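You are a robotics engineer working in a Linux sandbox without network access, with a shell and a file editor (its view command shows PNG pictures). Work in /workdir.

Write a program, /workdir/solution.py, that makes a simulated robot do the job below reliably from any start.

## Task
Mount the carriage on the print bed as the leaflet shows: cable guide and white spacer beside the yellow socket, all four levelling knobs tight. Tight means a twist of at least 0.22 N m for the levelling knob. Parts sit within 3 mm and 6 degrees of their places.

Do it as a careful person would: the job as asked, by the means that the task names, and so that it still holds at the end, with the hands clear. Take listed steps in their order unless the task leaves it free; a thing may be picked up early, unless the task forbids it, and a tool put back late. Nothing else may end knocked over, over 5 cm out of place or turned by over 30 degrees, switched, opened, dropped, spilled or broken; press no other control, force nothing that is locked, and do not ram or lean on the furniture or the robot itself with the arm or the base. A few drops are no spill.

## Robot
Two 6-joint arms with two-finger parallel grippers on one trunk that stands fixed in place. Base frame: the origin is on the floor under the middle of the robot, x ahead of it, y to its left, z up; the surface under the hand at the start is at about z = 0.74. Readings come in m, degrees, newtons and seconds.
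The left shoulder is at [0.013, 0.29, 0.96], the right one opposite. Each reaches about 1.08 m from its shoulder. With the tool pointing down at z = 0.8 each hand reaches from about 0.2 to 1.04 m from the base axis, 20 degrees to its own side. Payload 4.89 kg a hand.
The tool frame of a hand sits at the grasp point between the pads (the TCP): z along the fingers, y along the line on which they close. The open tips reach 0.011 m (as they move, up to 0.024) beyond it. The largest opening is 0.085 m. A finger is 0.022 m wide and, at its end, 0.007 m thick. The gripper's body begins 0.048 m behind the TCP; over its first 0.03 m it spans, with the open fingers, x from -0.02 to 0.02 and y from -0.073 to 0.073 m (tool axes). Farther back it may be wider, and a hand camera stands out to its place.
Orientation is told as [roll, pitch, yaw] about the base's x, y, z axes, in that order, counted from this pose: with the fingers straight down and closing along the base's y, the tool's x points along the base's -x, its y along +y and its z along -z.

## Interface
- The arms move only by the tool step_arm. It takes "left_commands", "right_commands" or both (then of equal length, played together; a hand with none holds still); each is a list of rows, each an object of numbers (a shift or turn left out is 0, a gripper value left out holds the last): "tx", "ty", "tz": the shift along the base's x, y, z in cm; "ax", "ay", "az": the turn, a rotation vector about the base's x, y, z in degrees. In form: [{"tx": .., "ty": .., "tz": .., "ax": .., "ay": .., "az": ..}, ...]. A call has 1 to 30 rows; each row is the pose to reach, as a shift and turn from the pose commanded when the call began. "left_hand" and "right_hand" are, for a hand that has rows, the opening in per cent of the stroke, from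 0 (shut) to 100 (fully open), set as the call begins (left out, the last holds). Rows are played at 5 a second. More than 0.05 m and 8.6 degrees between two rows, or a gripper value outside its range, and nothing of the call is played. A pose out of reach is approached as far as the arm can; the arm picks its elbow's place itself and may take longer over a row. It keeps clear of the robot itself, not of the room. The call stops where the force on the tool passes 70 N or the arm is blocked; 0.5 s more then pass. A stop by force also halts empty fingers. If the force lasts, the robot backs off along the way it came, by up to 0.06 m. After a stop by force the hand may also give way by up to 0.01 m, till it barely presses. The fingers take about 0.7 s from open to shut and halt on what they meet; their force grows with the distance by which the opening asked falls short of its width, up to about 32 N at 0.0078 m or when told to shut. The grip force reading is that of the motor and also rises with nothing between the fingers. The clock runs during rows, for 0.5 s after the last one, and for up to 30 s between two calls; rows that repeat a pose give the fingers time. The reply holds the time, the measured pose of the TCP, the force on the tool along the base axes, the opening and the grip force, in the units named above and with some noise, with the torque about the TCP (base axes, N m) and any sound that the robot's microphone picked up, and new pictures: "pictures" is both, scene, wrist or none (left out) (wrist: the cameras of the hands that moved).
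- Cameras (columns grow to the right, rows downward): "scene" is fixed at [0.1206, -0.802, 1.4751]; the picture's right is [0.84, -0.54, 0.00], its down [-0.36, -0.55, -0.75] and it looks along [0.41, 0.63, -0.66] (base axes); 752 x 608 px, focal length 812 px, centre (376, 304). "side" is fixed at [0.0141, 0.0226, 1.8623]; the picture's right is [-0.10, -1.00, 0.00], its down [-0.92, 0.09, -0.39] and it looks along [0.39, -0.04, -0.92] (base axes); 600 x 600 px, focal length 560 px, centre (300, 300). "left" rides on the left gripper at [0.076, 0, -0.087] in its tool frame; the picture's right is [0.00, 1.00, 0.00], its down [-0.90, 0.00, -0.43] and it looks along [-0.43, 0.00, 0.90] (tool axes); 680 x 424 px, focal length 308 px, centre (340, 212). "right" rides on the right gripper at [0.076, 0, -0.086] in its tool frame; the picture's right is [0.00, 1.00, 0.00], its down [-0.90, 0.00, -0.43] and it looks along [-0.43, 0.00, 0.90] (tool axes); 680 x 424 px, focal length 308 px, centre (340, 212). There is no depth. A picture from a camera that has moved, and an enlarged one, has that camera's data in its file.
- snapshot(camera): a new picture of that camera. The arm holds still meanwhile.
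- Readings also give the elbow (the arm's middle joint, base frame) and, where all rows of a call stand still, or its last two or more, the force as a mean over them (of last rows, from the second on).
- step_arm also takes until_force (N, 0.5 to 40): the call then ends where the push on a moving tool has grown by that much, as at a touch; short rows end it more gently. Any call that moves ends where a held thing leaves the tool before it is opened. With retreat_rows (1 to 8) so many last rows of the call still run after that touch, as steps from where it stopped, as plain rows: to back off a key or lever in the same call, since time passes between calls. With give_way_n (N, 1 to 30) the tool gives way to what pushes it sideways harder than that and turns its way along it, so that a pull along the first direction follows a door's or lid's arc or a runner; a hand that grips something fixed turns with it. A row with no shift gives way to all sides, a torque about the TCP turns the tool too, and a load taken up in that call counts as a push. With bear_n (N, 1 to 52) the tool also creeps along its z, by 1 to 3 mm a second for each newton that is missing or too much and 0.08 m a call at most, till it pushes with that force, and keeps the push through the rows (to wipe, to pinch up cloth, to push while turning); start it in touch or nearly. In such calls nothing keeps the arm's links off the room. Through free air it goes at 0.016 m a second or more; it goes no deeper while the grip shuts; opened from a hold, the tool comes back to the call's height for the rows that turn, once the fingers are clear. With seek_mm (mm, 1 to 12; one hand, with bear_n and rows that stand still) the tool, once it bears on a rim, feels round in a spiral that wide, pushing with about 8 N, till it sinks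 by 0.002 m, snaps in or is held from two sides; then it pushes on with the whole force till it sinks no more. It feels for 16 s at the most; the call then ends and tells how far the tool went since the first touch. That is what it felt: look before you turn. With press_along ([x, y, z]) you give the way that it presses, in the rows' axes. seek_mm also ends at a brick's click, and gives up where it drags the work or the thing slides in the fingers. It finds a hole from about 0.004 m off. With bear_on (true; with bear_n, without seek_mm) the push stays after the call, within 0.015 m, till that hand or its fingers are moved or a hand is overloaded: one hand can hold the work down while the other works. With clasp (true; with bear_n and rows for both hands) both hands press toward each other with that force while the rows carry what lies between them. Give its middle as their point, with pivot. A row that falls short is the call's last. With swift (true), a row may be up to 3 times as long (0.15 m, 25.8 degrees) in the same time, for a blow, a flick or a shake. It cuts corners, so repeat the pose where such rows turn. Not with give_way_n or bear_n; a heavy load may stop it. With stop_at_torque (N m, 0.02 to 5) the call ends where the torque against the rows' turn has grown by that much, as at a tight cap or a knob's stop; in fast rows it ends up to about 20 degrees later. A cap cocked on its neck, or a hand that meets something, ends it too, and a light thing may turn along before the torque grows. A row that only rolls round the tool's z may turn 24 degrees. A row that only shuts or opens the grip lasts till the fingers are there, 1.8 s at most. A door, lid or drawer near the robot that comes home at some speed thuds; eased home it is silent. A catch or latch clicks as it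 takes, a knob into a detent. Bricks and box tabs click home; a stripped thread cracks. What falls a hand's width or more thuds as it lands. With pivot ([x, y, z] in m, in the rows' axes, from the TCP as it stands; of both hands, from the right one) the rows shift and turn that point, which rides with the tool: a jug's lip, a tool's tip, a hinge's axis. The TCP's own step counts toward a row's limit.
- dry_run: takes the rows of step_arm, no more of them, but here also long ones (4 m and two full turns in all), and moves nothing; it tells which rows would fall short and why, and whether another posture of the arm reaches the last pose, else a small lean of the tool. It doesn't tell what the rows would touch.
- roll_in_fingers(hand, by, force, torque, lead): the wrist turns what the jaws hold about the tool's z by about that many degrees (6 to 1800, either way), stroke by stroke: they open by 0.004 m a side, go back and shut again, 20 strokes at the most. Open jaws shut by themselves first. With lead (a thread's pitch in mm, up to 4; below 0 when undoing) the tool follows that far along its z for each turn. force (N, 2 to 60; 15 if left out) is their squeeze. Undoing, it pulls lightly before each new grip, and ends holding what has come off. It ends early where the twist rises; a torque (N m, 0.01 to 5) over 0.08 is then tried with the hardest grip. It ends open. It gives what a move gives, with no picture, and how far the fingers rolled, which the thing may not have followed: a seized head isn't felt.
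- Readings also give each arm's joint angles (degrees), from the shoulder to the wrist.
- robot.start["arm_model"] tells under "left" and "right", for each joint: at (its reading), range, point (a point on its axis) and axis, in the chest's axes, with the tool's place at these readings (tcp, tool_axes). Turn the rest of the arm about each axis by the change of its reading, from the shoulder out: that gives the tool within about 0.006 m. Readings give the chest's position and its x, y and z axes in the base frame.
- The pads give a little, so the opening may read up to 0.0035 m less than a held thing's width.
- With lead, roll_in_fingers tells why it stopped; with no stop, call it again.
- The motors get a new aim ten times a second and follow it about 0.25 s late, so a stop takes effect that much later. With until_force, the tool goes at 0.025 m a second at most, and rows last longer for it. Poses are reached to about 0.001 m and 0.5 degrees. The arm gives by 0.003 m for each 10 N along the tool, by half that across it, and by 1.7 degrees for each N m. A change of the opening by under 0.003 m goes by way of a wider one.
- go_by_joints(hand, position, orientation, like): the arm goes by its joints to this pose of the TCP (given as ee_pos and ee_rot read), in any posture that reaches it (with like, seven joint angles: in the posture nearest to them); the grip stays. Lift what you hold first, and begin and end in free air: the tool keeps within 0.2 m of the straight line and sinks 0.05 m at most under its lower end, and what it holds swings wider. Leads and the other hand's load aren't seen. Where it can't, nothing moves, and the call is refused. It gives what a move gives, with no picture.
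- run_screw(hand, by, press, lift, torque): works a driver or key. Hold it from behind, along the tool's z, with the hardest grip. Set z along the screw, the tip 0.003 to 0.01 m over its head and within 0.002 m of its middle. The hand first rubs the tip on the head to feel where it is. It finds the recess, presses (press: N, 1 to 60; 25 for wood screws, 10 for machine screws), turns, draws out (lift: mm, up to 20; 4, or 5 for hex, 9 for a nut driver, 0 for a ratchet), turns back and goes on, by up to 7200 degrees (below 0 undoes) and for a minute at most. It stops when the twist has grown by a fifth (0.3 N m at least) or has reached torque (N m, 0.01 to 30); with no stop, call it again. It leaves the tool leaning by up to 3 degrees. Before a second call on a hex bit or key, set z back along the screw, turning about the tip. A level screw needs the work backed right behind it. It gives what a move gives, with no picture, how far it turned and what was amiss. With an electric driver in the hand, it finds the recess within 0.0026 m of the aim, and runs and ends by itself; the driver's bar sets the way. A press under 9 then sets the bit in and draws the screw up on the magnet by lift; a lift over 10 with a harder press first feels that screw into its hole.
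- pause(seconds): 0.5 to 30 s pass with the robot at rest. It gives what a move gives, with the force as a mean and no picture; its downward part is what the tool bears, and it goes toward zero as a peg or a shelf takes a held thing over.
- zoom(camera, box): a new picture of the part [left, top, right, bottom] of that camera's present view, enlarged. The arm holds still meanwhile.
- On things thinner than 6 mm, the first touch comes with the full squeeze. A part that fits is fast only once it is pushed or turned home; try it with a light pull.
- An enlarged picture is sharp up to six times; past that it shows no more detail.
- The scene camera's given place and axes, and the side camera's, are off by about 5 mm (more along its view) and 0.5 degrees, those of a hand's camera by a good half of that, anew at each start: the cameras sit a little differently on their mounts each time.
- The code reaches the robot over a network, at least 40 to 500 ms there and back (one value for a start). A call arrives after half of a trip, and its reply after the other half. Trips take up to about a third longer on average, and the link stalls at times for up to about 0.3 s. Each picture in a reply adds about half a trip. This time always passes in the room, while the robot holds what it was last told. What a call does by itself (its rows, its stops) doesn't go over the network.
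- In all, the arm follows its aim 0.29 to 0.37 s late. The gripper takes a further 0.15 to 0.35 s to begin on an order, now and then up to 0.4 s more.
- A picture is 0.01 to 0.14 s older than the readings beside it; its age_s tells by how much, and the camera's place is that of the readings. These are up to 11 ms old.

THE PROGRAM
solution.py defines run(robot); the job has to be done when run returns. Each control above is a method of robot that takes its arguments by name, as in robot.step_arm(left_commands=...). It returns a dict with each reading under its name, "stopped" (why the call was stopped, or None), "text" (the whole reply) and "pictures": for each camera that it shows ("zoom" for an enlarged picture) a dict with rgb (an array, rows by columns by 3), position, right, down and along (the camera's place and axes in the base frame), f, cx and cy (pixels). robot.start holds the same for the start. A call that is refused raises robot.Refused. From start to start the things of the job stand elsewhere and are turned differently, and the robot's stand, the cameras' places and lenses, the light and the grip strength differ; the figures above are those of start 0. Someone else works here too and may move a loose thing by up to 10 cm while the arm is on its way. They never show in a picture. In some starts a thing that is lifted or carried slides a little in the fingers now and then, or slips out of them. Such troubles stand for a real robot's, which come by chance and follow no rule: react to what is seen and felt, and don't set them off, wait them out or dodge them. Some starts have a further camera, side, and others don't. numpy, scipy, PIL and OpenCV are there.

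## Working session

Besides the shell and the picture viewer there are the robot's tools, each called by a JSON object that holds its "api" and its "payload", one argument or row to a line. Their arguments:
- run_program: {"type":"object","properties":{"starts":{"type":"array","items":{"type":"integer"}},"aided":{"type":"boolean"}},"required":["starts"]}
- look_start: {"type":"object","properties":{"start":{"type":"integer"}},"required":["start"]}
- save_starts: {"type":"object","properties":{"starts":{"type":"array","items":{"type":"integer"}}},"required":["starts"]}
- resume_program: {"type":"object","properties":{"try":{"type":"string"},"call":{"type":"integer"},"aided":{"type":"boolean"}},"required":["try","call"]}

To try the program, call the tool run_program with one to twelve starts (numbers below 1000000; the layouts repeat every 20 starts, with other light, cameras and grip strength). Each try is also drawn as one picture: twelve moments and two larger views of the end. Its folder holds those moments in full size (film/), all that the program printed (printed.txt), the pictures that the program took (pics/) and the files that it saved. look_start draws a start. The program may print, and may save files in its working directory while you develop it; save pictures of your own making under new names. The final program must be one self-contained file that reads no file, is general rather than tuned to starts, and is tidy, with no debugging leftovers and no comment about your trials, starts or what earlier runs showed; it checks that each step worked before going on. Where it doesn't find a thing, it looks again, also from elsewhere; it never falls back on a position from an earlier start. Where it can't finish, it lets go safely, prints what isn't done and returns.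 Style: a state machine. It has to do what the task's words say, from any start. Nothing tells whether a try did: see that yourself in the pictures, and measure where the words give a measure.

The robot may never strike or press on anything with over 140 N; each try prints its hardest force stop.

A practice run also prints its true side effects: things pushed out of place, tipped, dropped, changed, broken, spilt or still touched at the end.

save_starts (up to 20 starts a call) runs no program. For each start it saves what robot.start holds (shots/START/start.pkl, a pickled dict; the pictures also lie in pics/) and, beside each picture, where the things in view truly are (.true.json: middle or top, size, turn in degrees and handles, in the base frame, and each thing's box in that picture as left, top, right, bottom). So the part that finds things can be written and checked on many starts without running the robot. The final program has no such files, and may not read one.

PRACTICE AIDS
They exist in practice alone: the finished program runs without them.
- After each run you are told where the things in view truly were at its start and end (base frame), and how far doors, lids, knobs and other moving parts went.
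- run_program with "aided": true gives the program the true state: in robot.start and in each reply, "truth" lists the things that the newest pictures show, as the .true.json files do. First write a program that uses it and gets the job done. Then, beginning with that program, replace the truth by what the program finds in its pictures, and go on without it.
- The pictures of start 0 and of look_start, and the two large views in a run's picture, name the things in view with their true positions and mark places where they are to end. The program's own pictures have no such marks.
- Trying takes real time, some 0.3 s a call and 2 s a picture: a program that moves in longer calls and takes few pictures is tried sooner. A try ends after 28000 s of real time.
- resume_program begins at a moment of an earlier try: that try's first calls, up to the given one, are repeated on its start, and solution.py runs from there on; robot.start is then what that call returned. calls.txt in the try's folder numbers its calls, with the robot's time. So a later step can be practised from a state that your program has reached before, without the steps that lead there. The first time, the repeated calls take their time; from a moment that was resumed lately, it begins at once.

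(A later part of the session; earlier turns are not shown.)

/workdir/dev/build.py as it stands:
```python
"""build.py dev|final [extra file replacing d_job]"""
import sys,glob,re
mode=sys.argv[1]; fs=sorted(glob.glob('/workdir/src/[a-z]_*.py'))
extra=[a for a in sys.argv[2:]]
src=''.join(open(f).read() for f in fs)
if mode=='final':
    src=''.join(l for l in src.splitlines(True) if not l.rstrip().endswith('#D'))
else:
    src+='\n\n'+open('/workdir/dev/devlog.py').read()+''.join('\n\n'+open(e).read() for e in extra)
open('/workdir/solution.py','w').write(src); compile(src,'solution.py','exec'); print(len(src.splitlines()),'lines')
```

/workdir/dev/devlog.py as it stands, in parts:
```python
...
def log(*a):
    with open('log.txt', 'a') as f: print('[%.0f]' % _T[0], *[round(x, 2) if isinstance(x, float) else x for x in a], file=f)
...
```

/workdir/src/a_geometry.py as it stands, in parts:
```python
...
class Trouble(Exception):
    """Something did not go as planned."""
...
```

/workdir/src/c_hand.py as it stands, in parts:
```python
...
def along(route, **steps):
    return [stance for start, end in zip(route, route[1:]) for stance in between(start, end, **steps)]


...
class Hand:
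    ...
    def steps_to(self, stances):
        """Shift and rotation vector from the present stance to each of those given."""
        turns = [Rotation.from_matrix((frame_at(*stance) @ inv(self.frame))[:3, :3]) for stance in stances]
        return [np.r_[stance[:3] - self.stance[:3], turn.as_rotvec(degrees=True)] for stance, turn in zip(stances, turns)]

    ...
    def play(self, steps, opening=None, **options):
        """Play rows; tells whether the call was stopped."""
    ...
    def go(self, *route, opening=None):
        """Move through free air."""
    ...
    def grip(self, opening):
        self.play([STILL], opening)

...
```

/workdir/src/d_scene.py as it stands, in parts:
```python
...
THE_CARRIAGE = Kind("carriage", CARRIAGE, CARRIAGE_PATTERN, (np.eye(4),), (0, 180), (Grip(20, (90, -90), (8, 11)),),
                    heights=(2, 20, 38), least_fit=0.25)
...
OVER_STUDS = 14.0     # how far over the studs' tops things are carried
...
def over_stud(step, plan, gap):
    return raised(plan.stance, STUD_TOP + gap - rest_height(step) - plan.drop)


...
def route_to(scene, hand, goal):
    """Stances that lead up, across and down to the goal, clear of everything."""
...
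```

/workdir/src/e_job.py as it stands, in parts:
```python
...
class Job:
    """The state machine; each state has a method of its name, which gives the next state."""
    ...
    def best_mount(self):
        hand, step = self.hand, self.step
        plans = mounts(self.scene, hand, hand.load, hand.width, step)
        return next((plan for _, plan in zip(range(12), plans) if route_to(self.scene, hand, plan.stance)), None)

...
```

View /tmp/m.png

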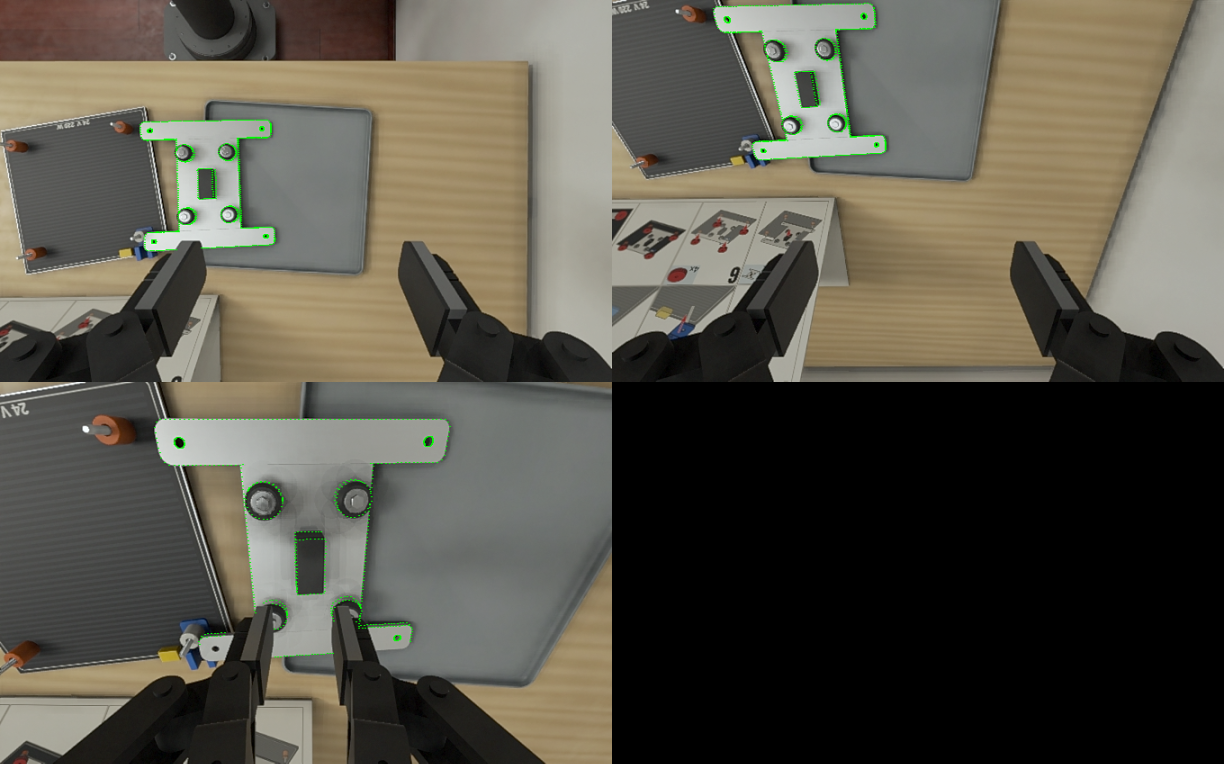

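```bash
cd /workdir/dev; cat > exp021.py <<'EOF'
# practice only: let things fall during the carry
_carry = Job.carry
_R = []
_dropped = {}
def _dropping_carry(self):
    if not _R: _R.append(np.random.default_rng(int(abs(self.robot.start['left_ee_pos'][0] * 1e4) + abs(self.robot.start['right_ee_pos'][1] * 1e6))))
    rng, step, hand = _R[0], self.step, self.hand
    if step not in _dropped:
        _dropped[step] = 2 if step.kind is THE_CARRIAGE else int(rng.random() < 0.22)
    if _dropped[step] and not self.misses and (plan := self.best_mount()):
        _dropped[step] -= 1
        route = route_to(self.scene, hand, over_stud(step, plan, OVER_STUDS))
        st = along([hand.stance, *route]); k = int(rng.integers(1, len(st)))
        if k > 30: hand.go(*st[:k - 20]); st = st[k - 20:]; k = 20
        hand.play(hand.steps_to(st[:k]))
        log('DROP', step, k, len(st), hand.stance)
        hand.play(hand.steps_to(st[k:k + 2] + [st[k:k + 2][-1]] * 3), hand.width + 8)
        hand.grip(0)
        hand.load = None
        raise Trouble('dropped, fingers at %.1f' % hand.width)
    return _carry(self)
Job.carry = _dropping_carry
EOF
python build.py dev exp021.py
```

```text
1595 lines
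```

{"api": "run_program", "payload": {
  "starts": [1,4,8,11,13,14,16,17,18,19],
  "aided": true
}}

```text
start 1: the program ran to its end; ended at 437 s after 186 calls; force stops 0; side effects: none; picture: runs/021_start1/film.png
truly, at the start (base frame, m): heated print bed middle [0.412, 0.05, 0.761], turned 14.0 degrees; cable guide middle [0.351, -0.446, 0.747], turned -77.0 degrees; short spacer middle [0.451, -0.35, 0.751], turned -56.0 degrees; tall spacer middle [0.572, -0.149, 0.747], turned -88.0 degrees; tall spacer middle [0.481, -0.246, 0.753], turned 2.0 degrees; tall spacer middle [0.375, -0.374, 0.749], turned 115.0 degrees; bed carriage middle [0.428, 0.378, 0.755], turned -99.0 degrees; levelling knob middle [0.351, -0.162, 0.751], turned -90.0 degrees; levelling knob middle [0.353, -0.262, 0.751], turned -148.0 degrees; levelling knob middle [0.443, -0.146, 0.751], turned 151.0 degrees; levelling knob middle [0.426, -0.232, 0.751], turned -90.0 degrees; print bed leaflet middle [0.72, 0.041, 0.873], turned -87.0 degrees; print bed fittings tray middle [0.421, -0.237, 0.746], turned -90.0 degrees; print bed parts tray middle [0.428, 0.378, 0.746], turned -99.0 degrees
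truly, at the end (base frame, m): heated print bed middle [0.412, 0.05, 0.761], turned 14.0 degrees; cable guide middle [0.27, -0.074, 0.747], turned -149.0 degrees; short spacer middle [0.451, -0.35, 0.751], turned -56.0 degrees; tall spacer middle [0.572, -0.149, 0.747], turned -88.0 degrees; tall spacer middle [0.481, -0.246, 0.753], turned 2.0 degrees; tall spacer middle [0.375, -0.374, 0.749], turned 115.0 degrees; bed carriage middle [0.428, 0.378, 0.755], turned -99.0 degrees; levelling knob middle [0.351, -0.162, 0.751], turned -90.0 degrees; levelling knob middle [0.353, -0.262, 0.751], turned -148.0 degrees; levelling knob middle [0.443, -0.146, 0.751], turned 151.0 degrees; levelling knob middle [0.426, -0.232, 0.751], turned -90.0 degrees; print bed parts tray middle [0.428, 0.378, 0.746], turned -99.0 degrees
Trouble in CARRY: the part slipped out of the fingers
Trouble in APPROACH: the cable guide is not where it was
Trouble in APPROACH: the cable guide is not where it was
Trouble in APPROACH: the cable guide is not where it was
Trouble in APPROACH: the cable guide is not where it was
Trouble in APPROACH: the cable guide is not where it was
Trouble in APPROACH: the cable guide is not where it was
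Not done: the cable guide at (-80, 80) mm on the bed is not mounted; the white spacer at (-80, 80) mm on the bed is not mounted; the orange spacer at (80, 80) mm on the bed is not mounted; the orange spacer at (-80, -80) mm on the bed is not mounted; the orange spacer at (80, -80) mm on the bed is not mounted; the carriage at (0, 0) mm on the bed is not mounted; the levelling knob at (-80, 80) mm on the bed is not mounted; the levelling knob at (80, -80) mm on the bed is not mounted; the levelling knob at (80, 80) mm on the bed is not mounted; the levelling knob at (-80, -80) mm on the bed is not mounted

start 4: the program ran to its end; ended at 569 s after 308 calls; force stops 0; side effects: none; picture: runs/021_start4/film.png
truly, at the start (base frame, m): heated print bed middle [0.411, -0.06, 0.761], turned -89.0 degrees; cable guide middle [0.441, -0.526, 0.747], turned -84.0 degrees; short spacer middle [0.328, -0.532, 0.747], turned 75.0 degrees; tall spacer middle [0.508, -0.225, 0.749], turned -135.0 degrees; tall spacer middle [0.507, -0.357, 0.749], turned 107.0 degrees; tall spacer middle [0.235, -0.402, 0.749], turned -142.0 degrees; bed carriage middle [0.342, 0.25, 0.755], turned -94.0 degrees; levelling knob middle [0.306, -0.247, 0.751], turned -117.0 degrees; levelling knob middle [0.275, -0.314, 0.751], turned 90.0 degrees; levelling knob middle [0.378, -0.235, 0.751], turned 21.0 degrees; levelling knob middle [0.362, -0.349, 0.751], turned 76.0 degrees; print bed leaflet middle [0.66, 0.055, 0.873], turned -88.0 degrees; print bed fittings tray middle [0.371, -0.337, 0.746], turned -90.0 degrees
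truly, at the end (base frame, m): heated print bed middle [0.41, -0.058, 0.761], turned -88.0 degrees; cable guide middle [0.499, 0.024, 0.754], turned -89.0 degrees; short spacer middle [0.487, 0.024, 0.757], turned 75.0 degrees; tall spacer middle [0.492, -0.136, 0.756], turned -134.0 degrees; tall spacer middle [0.328, 0.019, 0.756], turned 112.0 degrees; tall spacer middle [0.332, -0.141, 0.756], turned -142.0 degrees; bed carriage middle [0.409, -0.057, 0.794], turned -89.0 degrees; levelling knob middle [0.306, -0.247, 0.751], turned -117.0 degrees; levelling knob middle [0.275, -0.314, 0.751], turned 90.0 degrees; levelling knob middle [0.378, -0.235, 0.751], turned 21.0 degrees; levelling knob middle [0.362, -0.349, 0.751], turned 76.0 degrees; print bed fittings tray middle [0.371, -0.337, 0.746], turned -90.0 degrees
Trouble in GRASP: there is no room to grip the orange spacer
Trouble in CARRY: the part slipped out of the fingers
Trouble in FIND_BED: the left hand was stopped on its way
Trouble in MEASURE_BED: the bed's line or its socket is not seen
Trouble in MEASURE_BED: the bed's line or its socket is not seen
Trouble in MEASURE_BED: the bed's line or its socket is not seen
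Trouble in MEASURE_BED: the bed's line or its socket is not seen
Trouble in MEASURE_BED: the bed's line or its socket is not seen
Not done: the carriage at (0, 0) mm on the bed is not mounted; the levelling knob at (-80, 80) mm on the bed is not mounted; the levelling knob at (80, -80) mm on the bed is not mounted; the levelling knob at (80, 80) mm on the bed is not mounted; the levelling knob at (-80, -80) mm on the bed is not mounted

start 8: the program ran to its end; ended at 407 s after 465 calls; force stops 0; side effects: none; picture: runs/021_start8/film.png
truly, at the start (base frame, m): heated print bed middle [0.389, 0.133, 0.761], turned -88.0 degrees; cable guide middle [0.521, -0.216, 0.751], turned 29.0 degrees; short spacer middle [0.561, -0.295, 0.747], turned -44.0 degrees; tall spacer middle [0.507, -0.077, 0.753], turned -143.0 degrees; tall spacer middle [0.622, -0.095, 0.749], turned 7.0 degrees; tall spacer middle [0.323, -0.217, 0.753], turned 154.0 degrees; bed carriage middle [0.394, 0.453, 0.755], turned -86.0 degrees; levelling knob middle [0.331, -0.054, 0.751], turned 50.0 degrees; levelling knob middle [0.351, -0.132, 0.751], turned -90.0 degrees; levelling knob middle [0.415, -0.109, 0.751], turned 93.0 degrees; levelling knob middle [0.433, -0.17, 0.751], turned -1.0 degrees; print bed leaflet middle [0.719, 0.227, 0.873], turned -85.0 degrees; print bed parts tray middle [0.394, 0.453, 0.746], turned -86.0 degrees; print bed fittings tray middle [0.421, -0.137, 0.746], turned -90.0 degrees
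truly, at the end (base frame, m): heated print bed middle [0.389, 0.133, 0.761], turned -88.0 degrees; cable guide middle [0.39, 0.145, 0.754], turned 1.0 degrees; short spacer middle [0.561, -0.295, 0.747], turned -44.0 degrees; tall spacer middle [0.507, -0.077, 0.753], turned -143.0 degrees; tall spacer middle [0.622, -0.095, 0.749], turned 7.0 degrees; tall spacer middle [0.323, -0.217, 0.753], turned 154.0 degrees; bed carriage middle [0.394, 0.453, 0.755], turned -86.0 degrees; levelling knob middle [0.331, -0.054, 0.751], turned 50.0 degrees; levelling knob middle [0.351, -0.132, 0.751], turned -90.0 degrees; levelling knob middle [0.415, -0.109, 0.751], turned 93.0 degrees; levelling knob middle [0.433, -0.17, 0.751], turned -1.0 degrees; print bed parts tray middle [0.394, 0.453, 0.746], turned -86.0 degrees
Not done: the cable guide at (-80, 80) mm on the bed is not mounted; the white spacer at (-80, 80) mm on the bed is not mounted; the orange spacer at (80, 80) mm on the bed is not mounted; the orange spacer at (-80, -80) mm on the bed is not mounted; the orange spacer at (80, -80) mm on the bed is not mounted; the carriage at (0, 0) mm on the bed is not mounted; the levelling knob at (-80, 80) mm on the bed is not mounted; the levelling knob at (80, -80) mm on the bed is not mounted; the levelling knob at (80, 80) mm on the bed is not mounted; the levelling knob at (-80, -80) mm on the bed is not mounted

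start 11: the program ran to its end; ended at 1440 s after 831 calls; force stops 0; side effects: none; picture: runs/021_start11/film.png
truly, at the start (base frame, m): heated print bed middle [0.654, 0.067, 0.761], turned -95.0 degrees; cable guide middle [0.743, -0.307, 0.751], turned -90.0 degrees; short spacer middle [0.714, -0.372, 0.747], turned 35.0 degrees; tall spacer middle [0.753, -0.094, 0.749], turned -61.0 degrees; tall spacer middle [0.81, -0.274, 0.749], turned 64.0 degrees; tall spacer middle [0.608, -0.351, 0.753], turned -16.0 degrees; bed carriage middle [0.633, 0.341, 0.755], turned -90.0 degrees; levelling knob middle [0.603, -0.137, 0.751], turned -130.0 degrees; levelling knob middle [0.601, -0.232, 0.751], turned -90.0 degrees; levelling knob middle [0.704, -0.182, 0.751], turned -161.0 degrees; levelling knob middle [0.689, -0.256, 0.751], turned 159.0 degrees; print bed fittings tray middle [0.671, -0.237, 0.746], turned -90.0 degrees; print bed parts tray middle [0.633, 0.341, 0.746], turned -90.0 degrees; print bed leaflet middle [0.968, 0.057, 0.873], turned -80.0 degrees
truly, at the end (base frame, m): heated print bed middle [0.649, 0.063, 0.761], turned -95.0 degrees; cable guide middle [0.748, 0.135, 0.754], turned -95.0 degrees; short spacer middle [0.737, 0.136, 0.757], turned -28.0 degrees; tall spacer middle [0.72, -0.023, 0.756], turned -73.0 degrees; tall spacer middle [0.577, 0.15, 0.756], turned 62.0 degrees; tall spacer middle [0.561, -0.009, 0.756], turned -26.0 degrees; bed carriage middle [0.648, 0.064, 0.776], turned -95.0 degrees; levelling knob middle [0.736, 0.135, 0.776], turned 121.0 degrees; levelling knob middle [0.577, 0.151, 0.776], turned -153.0 degrees; levelling knob middle [0.562, -0.009, 0.776], turned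 108.0 degrees; levelling knob middle [0.721, -0.024, 0.776], turned 57.0 degrees
Trouble in CARRY: the part slipped out of the fingers
Trouble in CARRY: the part slipped out of the fingers
The carriage is mounted and all four knobs are tight.

start 13: the program ran to its end; ended at 358 s after 185 calls; force stops 0; side effects: none; picture: runs/021_start13/film.png
truly, at the start (base frame, m): heated print bed middle [0.348, 0.019, 0.761], turned -87.0 degrees; cable guide middle [0.506, -0.419, 0.747], turned -105.0 degrees; short spacer middle [0.37, -0.336, 0.751], turned -179.0 degrees; tall spacer middle [0.523, -0.208, 0.749], turned 172.0 degrees; tall spacer middle [0.458, -0.259, 0.753], turned 82.0 degrees; tall spacer middle [0.218, -0.285, 0.749], turned 81.0 degrees; bed carriage middle [0.362, 0.34, 0.755], turned -106.0 degrees; levelling knob middle [0.309, -0.143, 0.751], turned 171.0 degrees; levelling knob middle [0.3, -0.253, 0.751], turned -52.0 degrees; levelling knob middle [0.376, -0.162, 0.751], turned -90.0 degrees; levelling knob middle [0.376, -0.232, 0.751], turned -90.0 degrees; print bed leaflet middle [0.681, 0.007, 0.873], turned -100.0 degrees; print bed fittings tray middle [0.371, -0.237, 0.746], turned -90.0 degrees
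truly, at the end (base frame, m): heated print bed middle [0.348, 0.019, 0.761], turned -87.0 degrees; cable guide middle [0.518, -0.031, 0.747], turned -103.0 degrees; short spacer middle [0.37, -0.336, 0.751], turned -179.0 degrees; tall spacer middle [0.523, -0.208, 0.749], turned 172.0 degrees; tall spacer middle [0.458, -0.259, 0.753], turned 82.0 degrees; tall spacer middle [0.218, -0.285, 0.749], turned 81.0 degrees; bed carriage middle [0.362, 0.34, 0.755], turned -106.0 degrees; levelling knob middle [0.309, -0.143, 0.751], turned 171.0 degrees; levelling knob middle [0.3, -0.253, 0.751], turned -52.0 degrees; levelling knob middle [0.376, -0.162, 0.751], turned -90.0 degrees; levelling knob middle [0.376, -0.232, 0.751], turned -90.0 degrees; print bed parts tray middle [0.362, 0.34, 0.746], turned -106.0 degrees
Trouble in CARRY: the part slipped out of the fingers
Trouble in APPROACH: the cable guide is not where it was
Trouble in APPROACH: the cable guide is not where it was
Trouble in APPROACH: the cable guide is not where it was
Trouble in APPROACH: the cable guide is not where it was
Trouble in APPROACH: the cable guide is not where it was
Trouble in APPROACH: the cable guide is not where it was
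Not done: the cable guide at (-80, 80) mm on the bed is not mounted; the white spacer at (-80, 80) mm on the bed is not mounted; the orange spacer at (80, 80) mm on the bed is not mounted; the orange spacer at (-80, -80) mm on the bed is not mounted; the orange spacer at (80, -80) mm on the bed is not mounted; the carriage at (0, 0) mm on the bed is not mounted; the levelling knob at (-80, 80) mm on the bed is not mounted; the levelling knob at (80, -80) mm on the bed is not mounted; the levelling knob at (80, 80) mm on the bed is not mounted; the levelling knob at (-80, -80) mm on the bed is not mounted

start 14: the program ran to its end; ended at 1713 s after 849 calls; force stops 0; side effects: none; picture: runs/021_start14/film.png
truly, at the start (base frame, m): heated print bed middle [0.4, -0.003, 0.761], turned 12.0 degrees; cable guide middle [0.493, -0.357, 0.751], turned -90.0 degrees; short spacer middle [0.419, -0.425, 0.747], turned -17.0 degrees; tall spacer middle [0.573, -0.248, 0.749], turned 54.0 degrees; tall spacer middle [0.521, -0.299, 0.753], turned 152.0 degrees; tall spacer middle [0.376, -0.389, 0.753], turned 162.0 degrees; bed carriage middle [0.415, 0.293, 0.755], turned -100.0 degrees; levelling knob middle [0.355, -0.189, 0.751], turned 77.0 degrees; levelling knob middle [0.351, -0.282, 0.751], turned -90.0 degrees; levelling knob middle [0.475, -0.192, 0.751], turned 98.0 degrees; levelling knob middle [0.426, -0.282, 0.751], turned -90.0 degrees; print bed fittings tray middle [0.421, -0.287, 0.746], turned -90.0 degrees; print bed leaflet middle [0.727, -0.037, 0.873], turned -98.0 degrees; print bed parts tray middle [0.415, 0.293, 0.746], turned -100.0 degrees
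truly, at the end (base frame, m): heated print bed middle [0.399, -0.006, 0.761], turned 11.0 degrees; cable guide middle [0.303, 0.069, 0.754], turned 10.0 degrees; short spacer middle [0.305, 0.057, 0.757], turned -15.0 degrees; tall spacer middle [0.462, 0.086, 0.756], turned 52.0 degrees; tall spacer middle [0.334, -0.1, 0.756], turned 152.0 degrees; tall spacer middle [0.492, -0.07, 0.756], turned 167.0 degrees; bed carriage middle [0.398, -0.006, 0.776], turned -170.0 degrees; levelling knob middle [0.305, 0.057, 0.776], turned -63.0 degrees; levelling knob middle [0.335, -0.1, 0.776], turned -163.0 degrees; levelling knob middle [0.492, -0.07, 0.776], turned 13.0 degrees; levelling knob middle [0.462, 0.087, 0.776], turned -134.0 degrees
Trouble in GRASP: the cable guide is not where it was
Trouble in CARRY: the part slipped out of the fingers
Trouble in SURVEY: no orange spacer is to be seen
Trouble in SURVEY: no orange spacer is to be seen
Trouble in SURVEY: no orange spacer is to be seen
Trouble in SURVEY: no orange spacer is to be seen
Trouble in CARRY: the part slipped out of the fingers
Trouble in CARRY: the part slipped out of the fingers
The carriage is mounted and all four knobs are tight.

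start 16: the program ran to its end; ended at 1444 s after 833 calls; force stops 0; side effects: none; picture: runs/021_start16/film.png
truly, at the start (base frame, m): heated print bed middle [0.648, 0.092, 0.761], turned -88.0 degrees; cable guide middle [0.592, -0.395, 0.747], turned -72.0 degrees; short spacer middle [0.628, -0.326, 0.747], turned -170.0 degrees; tall spacer middle [0.633, -0.062, 0.753], turned -168.0 degrees; tall spacer middle [0.663, -0.163, 0.753], turned 123.0 degrees; tall spacer middle [0.504, -0.323, 0.749], turned -22.0 degrees; bed carriage middle [0.589, 0.368, 0.755], turned -85.0 degrees; levelling knob middle [0.532, -0.106, 0.751], turned 104.0 degrees; levelling knob middle [0.52, -0.177, 0.751], turned -85.0 degrees; levelling knob middle [0.589, -0.101, 0.751], turned -85.0 degrees; levelling knob middle [0.594, -0.171, 0.751], turned -85.0 degrees; print bed parts tray middle [0.589, 0.368, 0.746], turned -85.0 degrees; print bed fittings tray middle [0.59, -0.176, 0.746], turned -85.0 degrees; print bed leaflet middle [0.912, 0.119, 0.873], turned -98.0 degrees
truly, at the end (base frame, m): heated print bed middle [0.648, 0.09, 0.761], turned -89.0 degrees; cable guide middle [0.737, 0.172, 0.754], turned -90.0 degrees; short spacer middle [0.725, 0.173, 0.757], turned -26.0 degrees; tall spacer middle [0.73, 0.011, 0.756], turned -164.0 degrees; tall spacer middle [0.569, 0.009, 0.756], turned -157.0 degrees; tall spacer middle [0.566, 0.168, 0.756], turned -22.0 degrees; bed carriage middle [0.648, 0.09, 0.776], turned -89.0 degrees; levelling knob middle [0.532, -0.106, 0.751], turned 104.0 degrees; levelling knob middle [0.52, -0.177, 0.751], turned -85.0 degrees; levelling knob middle [0.602, -0.134, 0.759], turned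 101.0 degrees; levelling knob middle [0.594, -0.173, 0.751], turned -85.0 degrees
Trouble in CARRY: the part slipped out of the fingers
Trouble in CARRY: the right hand fell short of its aim
Trouble in CARRY: the part slipped out of the fingers
Trouble in CARRY: the part slipped out of the fingers
Trouble in CARRY: the part slipped out of the fingers
Trouble in RECOVER: the left hand was stopped on its way
Trouble in CARRY: the part slipped out of the fingers
Trouble in CARRY: the part slipped out of the fingers
Trouble in GRASP: the levelling knob is not where it was
Trouble in GRASP: the levelling knob is not where it was
Trouble in GRASP: the levelling knob is not where it was
Trouble in GRASP: the levelling knob is not where it was
Trouble in GRASP: the levelling knob is not where it was
Trouble in GRASP: the levelling knob is not where it was
Not done: the levelling knob at (-80, 80) mm on the bed is not mounted; the levelling knob at (80, -80) mm on the bed is not mounted; the levelling knob at (80, 80) mm on the bed is not mounted; the levelling knob at (-80, -80) mm on the bed is not mounted

start 17: the program ran to its end; ended at 1262 s after 713 calls; force stops 0; side effects: none; picture: runs/021_start17/film.png
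truly, at the start (base frame, m): heated print bed middle [0.439, 0.058, 0.761], turned 17.0 degrees; cable guide middle [0.506, -0.297, 0.751], turned -133.0 degrees; short spacer middle [0.403, -0.332, 0.751], turned 56.0 degrees; tall spacer middle [0.529, -0.134, 0.753], turned 166.0 degrees; tall spacer middle [0.508, -0.221, 0.753], turned -90.0 degrees; tall spacer middle [0.285, -0.36, 0.749], turned 165.0 degrees; bed carriage middle [0.416, 0.343, 0.755], turned -94.0 degrees; levelling knob middle [0.321, -0.165, 0.751], turned -165.0 degrees; levelling knob middle [0.353, -0.235, 0.751], turned -90.0 degrees; levelling knob middle [0.441, -0.138, 0.751], turned 128.0 degrees; levelling knob middle [0.413, -0.248, 0.751], turned -54.0 degrees; print bed leaflet middle [0.715, 0.113, 0.873], turned -96.0 degrees; print bed fittings tray middle [0.423, -0.24, 0.746], turned -90.0 degrees; print bed parts tray middle [0.416, 0.343, 0.746], turned -94.0 degrees
truly, at the end (base frame, m): heated print bed middle [0.436, 0.058, 0.761], turned 17.0 degrees; cable guide middle [0.334, 0.123, 0.754], turned 17.0 degrees; short spacer middle [0.337, 0.113, 0.757], turned -15.0 degrees; tall spacer middle [0.49, 0.157, 0.756], turned 163.0 degrees; tall spacer middle [0.382, -0.041, 0.756], turned -89.0 degrees; tall spacer middle [0.536, 0.005, 0.756], turned 173.0 degrees; bed carriage middle [0.437, 0.058, 0.776], turned -164.0 degrees; levelling knob middle [0.536, 0.004, 0.776], turned 118.0 degrees; levelling knob middle [0.36, -0.188, 0.751], turned 80.0 degrees; levelling knob middle [0.337, 0.112, 0.776], turned -38.0 degrees; levelling knob middle [0.49, 0.158, 0.776], turned -88.0 degrees; print bed parts tray middle [0.416, 0.343, 0.746], turned -94.0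 degrees
Trouble in CARRY: the part slipped out of the fingers
Trouble in CARRY: the part slipped out of the fingers
Trouble in CARRY: the part slipped out of the fingers
Trouble in GRASP: the levelling knob is not where it was
Trouble in GRASP: the levelling knob is not where it was
Trouble in GRASP: the levelling knob is not where it was
Trouble in GRASP: the levelling knob is not where it was
Trouble in GRASP: the levelling knob is not where it was
Trouble in GRASP: the levelling knob is not where it was
Not done: the levelling knob at (-80, -80) mm on the bed is not mounted

start 18: the program ran to its end; ended at 624 s after 307 calls; force stops 0; side effects: none; picture: runs/021_start18/film.png
truly, at the start (base frame, m): heated print bed middle [0.369, 0.004, 0.761], turned -106.0 degrees; cable guide middle [0.476, -0.391, 0.751], turned -166.0 degrees; short spacer middle [0.397, -0.412, 0.751], turned -170.0 degrees; tall spacer middle [0.455, -0.189, 0.753], turned 36.0 degrees; tall spacer middle [0.474, -0.323, 0.753], turned 102.0 degrees; tall spacer middle [0.348, -0.392, 0.753], turned -86.0 degrees; bed carriage middle [0.355, 0.308, 0.755], turned -77.0 degrees; levelling knob middle [0.3, -0.242, 0.751], turned -84.0 degrees; levelling knob middle [0.307, -0.311, 0.751], turned -84.0 degrees; levelling knob middle [0.358, -0.211, 0.751], turned 165.0 degrees; levelling knob middle [0.381, -0.304, 0.751], turned -84.0 degrees; print bed leaflet middle [0.638, -0.066, 0.873], turned -87.0 degrees; print bed fittings tray middle [0.377, -0.31, 0.746], turned -84.0 degrees
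truly, at the end (base frame, m): heated print bed middle [0.369, 0.004, 0.761], turned -106.0 degrees; cable guide middle [0.479, 0.055, 0.754], turned -106.0 degrees; short spacer middle [0.468, 0.059, 0.757], turned -81.0 degrees; tall spacer middle [0.337, -0.118, 0.747], turned 65.0 degrees; tall spacer middle [0.424, -0.096, 0.756], turned 89.0 degrees; tall spacer middle [0.314, 0.102, 0.756], turned -92.0 degrees; bed carriage middle [0.355, 0.308, 0.755], turned -77.0 degrees; levelling knob middle [0.3, -0.242, 0.751], turned -84.0 degrees; levelling knob middle [0.307, -0.312, 0.751], turned -84.0 degrees; levelling knob middle [0.358, -0.211, 0.751], turned 165.0 degrees; levelling knob middle [0.381, -0.304, 0.751], turned -84.0 degrees
Trouble in CARRY: the part slipped out of the fingers
Trouble in GRASP: the orange spacer is not where it was
Trouble in APPROACH: there is no room to grip the orange spacer
Trouble in APPROACH: there is no room to grip the orange spacer
Trouble in APPROACH: there is no room to grip the orange spacer
Trouble in APPROACH: there is no room to grip the orange spacer
Trouble in APPROACH: there is no room to grip the orange spacer
Trouble in APPROACH: there is no room to grip the orange spacer
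Trouble in APPROACH: there is no room to grip the orange spacer
Not done: the orange spacer at (80, -80) mm on the bed is not mounted; the carriage at (0, 0) mm on the bed is not mounted; the levelling knob at (-80, 80) mm on the bed is not mounted; the levelling knob at (80, -80) mm on the bed is not mounted; the levelling knob at (80, 80) mm on the bed is not mounted; the levelling knob at (-80, -80) mm on the bed is not mounted

start 19: the program ran to its end; ended at 1289 s after 713 calls; force stops 0; side effects: none; picture: runs/021_start19/film.png
truly, at the start (base frame, m): heated print bed middle [0.362, 0.028, 0.761], turned -91.0 degrees; cable guide middle [0.434, -0.408, 0.747], turned 97.0 degrees; short spacer middle [0.388, -0.367, 0.751], turned -47.0 degrees; tall spacer middle [0.443, -0.237, 0.753], turned -25.0 degrees; tall spacer middle [0.477, -0.28, 0.753], turned 63.0 degrees; tall spacer middle [0.334, -0.426, 0.749], turned -151.0 degrees; bed carriage middle [0.39, 0.308, 0.755], turned -86.0 degrees; levelling knob middle [0.279, -0.189, 0.751], turned -54.0 degrees; levelling knob middle [0.298, -0.26, 0.751], turned -91.0 degrees; levelling knob middle [0.374, -0.191, 0.751], turned -91.0 degrees; levelling knob middle [0.36, -0.263, 0.751], turned 4.0 degrees; print bed leaflet middle [0.659, 0.097, 0.873], turned -96.0 degrees; print bed fittings tray middle [0.368, -0.266, 0.746], turned -91.0 degrees; print bed parts tray middle [0.39, 0.308, 0.746], turned -86.0 degrees
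truly, at the end (base frame, m): heated print bed middle [0.357, 0.028, 0.761], turned -93.0 degrees; cable guide middle [0.452, 0.103, 0.754], turned -94.0 degrees; short spacer middle [0.44, 0.104, 0.757], turned -116.0 degrees; tall spacer middle [0.432, -0.056, 0.756], turned -27.0 degrees; tall spacer middle [0.281, 0.111, 0.756], turned 64.0 degrees; tall spacer middle [0.273, -0.048, 0.756], turned -158.0 degrees; bed carriage middle [0.357, 0.028, 0.776], turned -93.0 degrees; levelling knob middle [0.44, 0.104, 0.776], turned -98.0 degrees; levelling knob middle [0.273, -0.048, 0.776], turned -177.0 degrees; levelling knob middle [0.433, -0.056, 0.776], turned 160.0 degrees; levelling knob middle [0.28, 0.111, 0.776], turned -66.0 degrees
Trouble in CARRY: the part slipped out of the fingers
Trouble in CARRY: the part slipped out of the fingers
Trouble in GRASP: the levelling knob is not where it was
Trouble in CARRY: the part slipped out of the fingers
The carriage is mounted and all four knobs are tight.
```

```bash
cd /workdir; grep -v -E "trays|viewpoints|settle|   seen" runs/021_start8/log.txt | cut -c1-200 | sed -n '/STATE GRASP/,$p' | head -50
```

```text
[74] STATE GRASP the cable guide at (-80, 80) mm on the bed
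[74] grasp [ 513.93 -202.19  772.05  -61.16    0.      0.  ] 32.0
[80] PIC 14 right [ 512.9 -202.6  793.3  -61.3    0.     0.1] 31.8
[80] still there [-0.14 -0.51  0.  ] 0.41
[86] shut 23.9 [-0.73  2.19  0.85 -0.24 -0.1   0.2 ] 21.6
[86] STATE CARRY the cable guide at (-80, 80) mm on the bed
[86]    dry [496.47 216.65 775.9  181.65   0.     0.  ] (row 4: joint 6 at its end (1 is at the shoulder); short by 0.024 m and 47.0 degrees; another posture of the a
[86]    dry [496.47 216.65 775.9  181.65   0.     0.  ] (row 5: joint 6 at its end (1 is at the shoulder); short by 0.024 m and 47.0 degrees; another posture of the a
[86]    dry [496.47 216.65 775.9  181.65   0.     0.  ] (row 5: joint 6 at its end (1 is at the shoulder); short by 0.026 m and 51.0 degrees; another posture of the a
[86]    dry [496.47 216.65 775.9  181.65   0.     0.  ] (row 5: joint 6 at its end (1 is at the shoulder); short by 0.022 m and 43.0 degrees; another posture of the a
[86]    dry [496.47 216.65 775.9  181.65   0.     0.  ] (row 5: joint 6 at its end (1 is at the shoulder); short by 0.029 m and 57.0 degrees; another posture of the a
[86]    dry [496.47 216.65 775.9  181.65   0.     0.  ] (row 5: joint 6 at its end (1 is at the shoulder); short by 0.024 m and 47.0 degrees; another posture of the a
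[86]    dry [496.47 216.65 775.9  181.65   0.     0.  ] (row 5: joint 6 at its end (1 is at the shoulder); short by 0.026 m and 52.0 degrees; another posture of the a
[86]    dry [496.47 216.65 775.9  181.65   0.     0.  ] (row 5: joint 6 at its end (1 is at the shoulder); short by 0.024 m and 47.0 degrees; another posture of the a
[86]    dry [496.47 216.65 775.9  181.65   0.     0.  ] (row 5: joint 6 at its end (1 is at the shoulder); short by 0.028 m and 56.0 degrees; another posture of the a
[86]    dry [496.47 216.65 779.9  181.65   0.     0.  ] (row 4: joint 6 at its end (1 is at the shoulder); short by 0.024 m and 47.0 degrees; another posture of the a
[86]    dry [496.47 216.65 779.9  181.65   0.     0.  ] (row 5: joint 6 at its end (1 is at the shoulder); short by 0.024 m and 47.0 degrees; another posture of the a
[86]    dry [496.47 216.65 779.9  181.65   0.     0.  ] (row 5: joint 6 at its end (1 is at the shoulder); short by 0.026 m and 51.0 degrees; another posture of the a
[86]    dry [496.47 216.65 779.9  181.65   0.     0.  ] (row 5: joint 6 at its end (1 is at the shoulder); short by 0.022 m and 43.0 degrees; another posture of the a
[86]    dry [496.47 216.65 779.9  181.65   0.     0.  ] (row 5: joint 6 at its end (1 is at the shoulder); short by 0.029 m and 57.0 degrees; another posture of the a
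[86]    dry [496.47 216.65 779.9  181.65   0.     0.  ] (row 5: joint 6 at its end (1 is at the shoulder); short by 0.024 m and 47.0 degrees; another posture of the a
[86]    dry [496.47 216.65 779.9  181.65   0.     0.  ] (row 5: joint 6 at its end (1 is at the shoulder); short by 0.026 m and 52.0 degrees; another posture of the a
[86]    dry [496.47 216.65 779.9  181.65   0.     0.  ] (row 5: joint 6 at its end (1 is at the shoulder); short by 0.024 m and 47.0 degrees; another posture of the a
[86]    dry [496.47 216.65 779.9  181.65   0.     0.  ] (row 5: joint 6 at its end (1 is at the shoulder); short by 0.028 m and 56.0 degrees; another posture of the a
[86]    dry [496.47 216.65 781.9  181.65   0.     0.  ] (row 4: joint 6 at its end (1 is at the shoulder); short by 0.024 m and 47.0 degrees; another posture of the a
[86]    dry [496.47 216.65 781.9  181.65   0.     0.  ] (row 5: joint 6 at its end (1 is at the shoulder); short by 0.024 m and 47.0 degrees; another posture of the a
[86]    dry [496.47 216.65 781.9  181.65   0.     0.  ] (row 5: joint 6 at its end (1 is at the shoulder); short by 0.026 m and 51.0 degrees; another posture of the a
[86]    dry [496.47 216.65 781.9  181.65   0.     0.  ] (row 5: joint 6 at its end (1 is at the shoulder); short by 0.022 m and 43.0 degrees; another posture of the a
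[86]    dry [496.47 216.65 781.9  181.65   0.     0.  ] (row 5: joint 6 at its end (1 is at the shoulder); short by 0.029 m and 57.0 degrees; another posture of the a
[86]    dry [496.47 216.65 781.9  181.65   0.     0.  ] (row 5: joint 6 at its end (1 is at the shoulder); short by 0.024 m and 47.0 degrees; another posture of the a
[86]    dry [496.47 216.65 781.9  181.65   0.     0.  ] (row 5: joint 6 at its end (1 is at the shoulder); short by 0.026 m and 52.0 degrees; another posture of the a
[86]    dry [496.47 216.65 781.9  181.65   0.     0.  ] (row 5: joint 6 at its end (1 is at the shoulder); short by 0.024 m and 47.0 degrees; another posture of the a
[86]    dry [496.47 216.65 781.9  181.65   0.     0.  ] (row 5: joint 6 at its end (1 is at the shoulder); short by 0.028 m and 56.0 degrees; another posture of the a
[86] STATE REGRIP the cable guide at (-80, 80) mm on the bed
[86]    dry [418.81 134.37 795.9  181.65   0.     0.  ] (row 4: joint 6 at its end (1 is at the shoulder); short by 0.02 m and 46.0 degrees; another posture of the ar
[86]    dry [418.81 134.37 795.9  181.65   0.     0.  ] (row 5: joint 6 at its end (1 is at the shoulder); short by 0.02 m and 46.0 degrees; another posture of the ar
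[86]    dry [418.81 134.37 795.9  181.65   0.     0.  ] (row 5: joint 6 at its end (1 is at the shoulder); short by 0.023 m and 51.0 degrees; another posture of the a
[86]    dry [418.81 134.37 795.9  181.65   0.     0.  ] (row 5: joint 6 at its end (1 is at the shoulder); short by 0.018 m and 42.0 degrees; another posture of the a
[86]    dry [418.81 134.37 795.9  181.65   0.     0.  ] (row 5: joint 6 at its end (1 is at the shoulder); short by 0.025 m and 58.0 degrees; another posture of the a
[86]    dry [418.81 134.37 795.9  181.65   0.     0.  ] (row 5: joint 6 at its end (1 is at the shoulder); short by 0.02 m and 46.0 degrees; another posture of the ar
[86]    dry [418.81 134.37 795.9  181.65   0.     0.  ] (row 5: joint 6 at its end (1 is at the shoulder); short by 0.023 m and 53.0 degrees; another posture of the a
[86]    dry [418.81 134.37 795.9  181.65   0.     0.  ] (row 5: joint 6 at its end (1 is at the shoulder); short by 0.02 m and 46.0 degrees; another posture of the ar
[86]    dry [418.81 134.37 795.9  181.65   0.     0.  ] (row 5: joint 6 at its end (1 is at the shoulder); short by 0.025 m and 57.0 degrees; another posture of the a
[86]    dry [409.64 154.81 795.9  226.65   0.     0.  ] (row 4: joint 6 at its end (1 is at the shoulder); short by 0.022 m and 67.0 degrees; no clear posture reaches
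[86]    dry [409.64 154.81 795.9  226.65   0.     0.  ] (row 5: joint 6 at its end (1 is at the shoulder); short by 0.023 m and 67.0 degrees; no clear posture reaches
[86]    dry [409.64 154.81 795.9  226.65   0.     0.  ] (row 5: joint 6 at its end (1 is at the shoulder); short by 0.024 m and 73.0 degrees; no clear posture reaches
[86]    dry [409.64 154.81 795.9  226.65   0.     0.  ] (row 5: joint 6 at its end (1 is at the shoulder); short by 0.022 m and 63.0 degrees; no clear posture reaches
[86]    dry [409.64 154.81 795.9  226.65   0.     0.  ] (row 5: joint 6 at its end (1 is at the shoulder); short by 0.027 m and 79.0 degrees; no clear posture reaches
[86]    dry [409.64 154.81 795.9  226.65   0.     0.  ] (row 5: joint 6 at its end (1 is at the shoulder); short by 0.022 m and 67.0 degrees; no clear posture reaches
[86]    dry [409.64 154.81 795.9  226.65   0.     0.  ] (row 5: joint 6 at its end (1 is at the shoulder); short by 0.025 m and 74.0 degrees; no clear posture reaches
```

```bash
cd /workdir; grep -B14 "no room to grip" runs/021_start4/log.txt | cut -c1-200; grep -c "dry" runs/021_start4/log.txt;  grep -A22 "DROP" runs/021_start4/log.txt | cut -c1-250; grep -B6 -A3 -E "Trouble.*(short|stopped)" runs/021_start16/log.txt | cut -c1-260
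```

```text
[269]    >> the right tool went since the first touch: [0.001, -0.0016, -0.0358] | stopped in row 3 (right hand): it sank and bears again, or is held from two sides
[269] seek [ 1.07 -1.4  -0.32  0.19 -0.25  0.11]
[271] STATE CHECK the orange spacer at (-80, -80) mm on the bed
[273] PIC 35 right [334.8  19.9 828.6   1.9  -0.3   0.1] 21.9
[273] bed 130 52 [-0.01 -0.3   0.   -0.01]
[273] PIC 36 right [334.8  19.9 828.6   1.9  -0.3   0.1] 21.9
[273] in place the orange spacer at (-80, -80) mm on the bed [ 0.8   0.37  0.   -0.  ] 0.33
[273] STATE CHOOSE the orange spacer at (80, -80) mm on the bed
[273] STATE APPROACH the orange spacer at (80, -80) mm on the bed
[282] PIC 37 right [ 285.9 -402.4  845.7    0.    30.2    0.2] 24.0
[282]    trays [array([ 369.83, -335.75,  739.24,   -0.25])]
[282]    seen levelling knob [ 275.08 -313.63  750.74] 0 0 0.6
[282]    seen orange spacer [ 234.76 -402.05  748.24] 0 0 0.57
[282] STATE GRASP the orange spacer at (80, -80) mm on the bed
[282] Trouble in GRASP: there is no room to grip the orange spacer
0
[457] DROP the carriage at (0, 0) mm on the bed 9 11 [402.2 -20.1 827.2   1.   -0.1   0.2]
[461] Trouble in CARRY: the part slipped out of the fingers
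[461] STATE RECOVER the carriage at (0, 0) mm on the bed
[462] STATE FIND_BED the carriage at (0, 0) mm on the bed
[465]    >> stopped in row 4 (left hand): the held thing left the tool
[465] Trouble in FIND_BED: the left hand was stopped on its way
[465] STATE RECOVER the carriage at (0, 0) mm on the bed
[466] STATE FIND_BED the carriage at (0, 0) mm on the bed
[477] PIC 61 right [ 500.7  -99.7 1127.9    0.1   20.    -0.2] 85.1
[477] bed pattern [417.14 -57.65 746.14   1.     0.     0.  ] 0.7
[477] STATE FIND_LEAFLET the carriage at (0, 0) mm on the bed
[481] PIC 62 right [ 457.   -88.9 1100.3   -0.1  -11.9    0.3] 85.1
[481] leaflet [563.99  53.54 739.14   1.39 -63.     0.  ] 1.0
[481] STATE MEASURE_BED the carriage at (0, 0) mm on the bed
[485] PIC 63 right [446.1 -58.3 997.8  -0.1   7.8   0.2] 85.1
[485] bed found [415.99 -57.87 746.24 -88.39   0.     0.  ] 99 0
[489] PIC 64 right [ 458.1 -106.1 1000.4   45.     8.3    0. ] 85.1
[489] bed found [410.39 -58.18 746.24 -88.38   0.     0.  ] 112 7
[489] Trouble in MEASURE_BED: the bed's line or its socket is not seen
[489] STATE RECOVER the carriage at (0, 0) mm on the bed
[492] STATE FIND_BED the carriage at (0, 0) mm on the bed
[495] PIC 65 right [ 500.2 -100.2 1129.5    0.1   19.7    0. ] 85.1
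[495] bed pattern [416.4  -58.46 746.24   0.99   0.     0.  ] 0.7
[382] seek [-1.33 -2.81 17.98 -2.05  0.01 -2.1 ]
[384]    >> the right forearm leant on something, up to 63 N | hardest press of base, trunk or arm so far: 81 N | stops so far: 1
[384] push [-0.53 -1.61 10.18 -3.55  0.21 -3.5 ]
[384] STATE CARRY the white spacer at (-80, 80) mm on the bed
[384] viewpoints [42, 33, 22, 44, 7, 54]
[389]    >> the right forearm leant on something, up to 64 N | hardest press of base, trunk or arm so far: 81 N | stops so far: 1
[389] Trouble in CARRY: the right hand fell short of its aim
[389] STATE RECOVER the white spacer at (-80, 80) mm on the bed
[390]    >> hardest press of base, trunk or arm so far: 81 N | stops so far: 1
[394]    >> hardest press of base, trunk or arm so far: 81 N | stops so far: 1
--
[933] shut 19.9 [-0.8   0.76  1.7   0.01  0.    0.2 ] 29.7
[933] STATE CARRY the carriage at (0, 0) mm on the bed
[938]    >> hardest press of base, trunk or arm so far: 81 N | stops so far: 1 | stopped in row 6 (left hand): the held thing left the tool
[938] Trouble in CARRY: the part slipped out of the fingers
[938] STATE RECOVER the carriage at (0, 0) mm on the bed
[938]    >> hardest press of base, trunk or arm so far: 81 N | stops so far: 1 | stopped in row 1 (left hand): the held thing left the tool
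[938] Trouble in RECOVER: the left hand was stopped on its way
[938] STATE RECOVER the carriage at (0, 0) mm on the bed
[941]    >> hardest press of base, trunk or arm so far: 81 N | stops so far: 1
[941] STATE FIND_BED the carriage at (0, 0) mm on the bed
```

```bash
cd /workdir; for f in runs/021*/log.txt; do echo "== $f"; grep -E "DROP|slipped" $f | cut -c1-110 | awk '/DROP/{d=1; print; next} {if(!d) print "   REAL:", $0; d=0}'; grep -E "\] load|STATE CARRY" $f | sed -E 's/.*TRUE-was \[ *([^]]*)\] (.*)/X \1 \2/' | awk '/CARRY/{n=$5" "$6; next} {m=sqrt($2*$2+$4*$4); if (m>2.2) printf "  slide %s (%s %s %s t%s)\n", n,$2,$3,$4,$5}'; done
```

```text
== runs/021_start1/log.txt
[98] DROP the cable guide at (-80, 80) mm on the bed 12 18 [323.6 -57.6 822.9  73.5  -0.1   0.1]
== runs/021_start11/log.txt
[487] DROP the carriage at (0, 0) mm on the bed 4 10 [636.3 264.  832.2  -1.8   0.   -0.2]
[565] DROP the carriage at (0, 0) mm on the bed 4 8 [645.2 180.5 832.7  -2.9   0.1  -2.1]
  slide white spacer (0.1 0.4 -2.2 t2)
  slide carriage at (2.5 0.1 -5.2 t0)
== runs/021_start13/log.txt
[88] DROP the cable guide at (-80, 80) mm on the bed 12 17 [466.2 -44.9 823.4  -2.3  -0.2   0. ]
== runs/021_start14/log.txt
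[358] DROP the orange spacer at (80, -80) mm on the bed 5 12 [ 416.1 -281.5  826.7   89.2    0.1    0.2]
[851] DROP the carriage at (0, 0) mm on the bed 9 12 [405.1  64.  828.8 -63.    0.   -0.1]
[921] DROP the carriage at (0, 0) mm on the bed 3 5 [404.4  28.6 835.4 -71.1   1.1  -1.6]
== runs/021_start16/log.txt
[152] DROP the white spacer at (-80, 80) mm on the bed 13 16 [712.5  95.4 826.1   1.8  -0.2  -0.3]
[588] DROP the orange spacer at (-80, -80) mm on the bed 5 12 [629.5 -52.7 823.8   0.3   0.    0. ]
[761] DROP the orange spacer at (80, -80) mm on the bed 5 15 [603.5 -24.4 824.1 -88.   -7.3   0.2]
   REAL: [938] Trouble in CARRY: the part slipped out of the fingers
[1026] DROP the carriage at (0, 0) mm on the bed 4 7 [629.5 157.6 831.5   2.1   0.3   1.3]
[1162] DROP the levelling knob at (-80, 80) mm on the bed 1 11 [ 591.2 -102.5  799.1   -0.3    0.1   -0.2]
== runs/021_start17/log.txt
[378] DROP the carriage at (0, 0) mm on the bed 1 12 [417.  341.  803.3  -3.9   0.2   0.4]
[436] DROP the carriage at (0, 0) mm on the bed 8 12 [430.9 152.  828.8 -50.2   0.1   0.1]
[1056] DROP the levelling knob at (-80, -80) mm on the bed 1 8 [ 355.2 -234.2  797.7    0.3    0.    -0.1]
== runs/021_start18/log.txt
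[210] DROP the orange spacer at (80, 80) mm on the bed 2 6 [ 454.7 -194.3  825.    90.2    0.     0. ]
  slide cable guide (-0.1 0.4 -5.4 t4)
== runs/021_start19/log.txt
[388] DROP the carriage at (0, 0) mm on the bed 1 11 [391.1 310.2 802.5   3.5  -0.1  -0.1]
[446] DROP the carriage at (0, 0) mm on the bed 9 10 [359.8  28.3 828.   -0.9  -0.1  -0.2]
[696] DROP the levelling knob at (80, -80) mm on the bed 8 9 [281.2 -48.5 820.4  -1.2   0.    0. ]
== runs/021_start4/log.txt
[457] DROP the carriage at (0, 0) mm on the bed 9 11 [402.2 -20.1 827.2   1.   -0.1   0.2]
== runs/021_start8/log.txt
```

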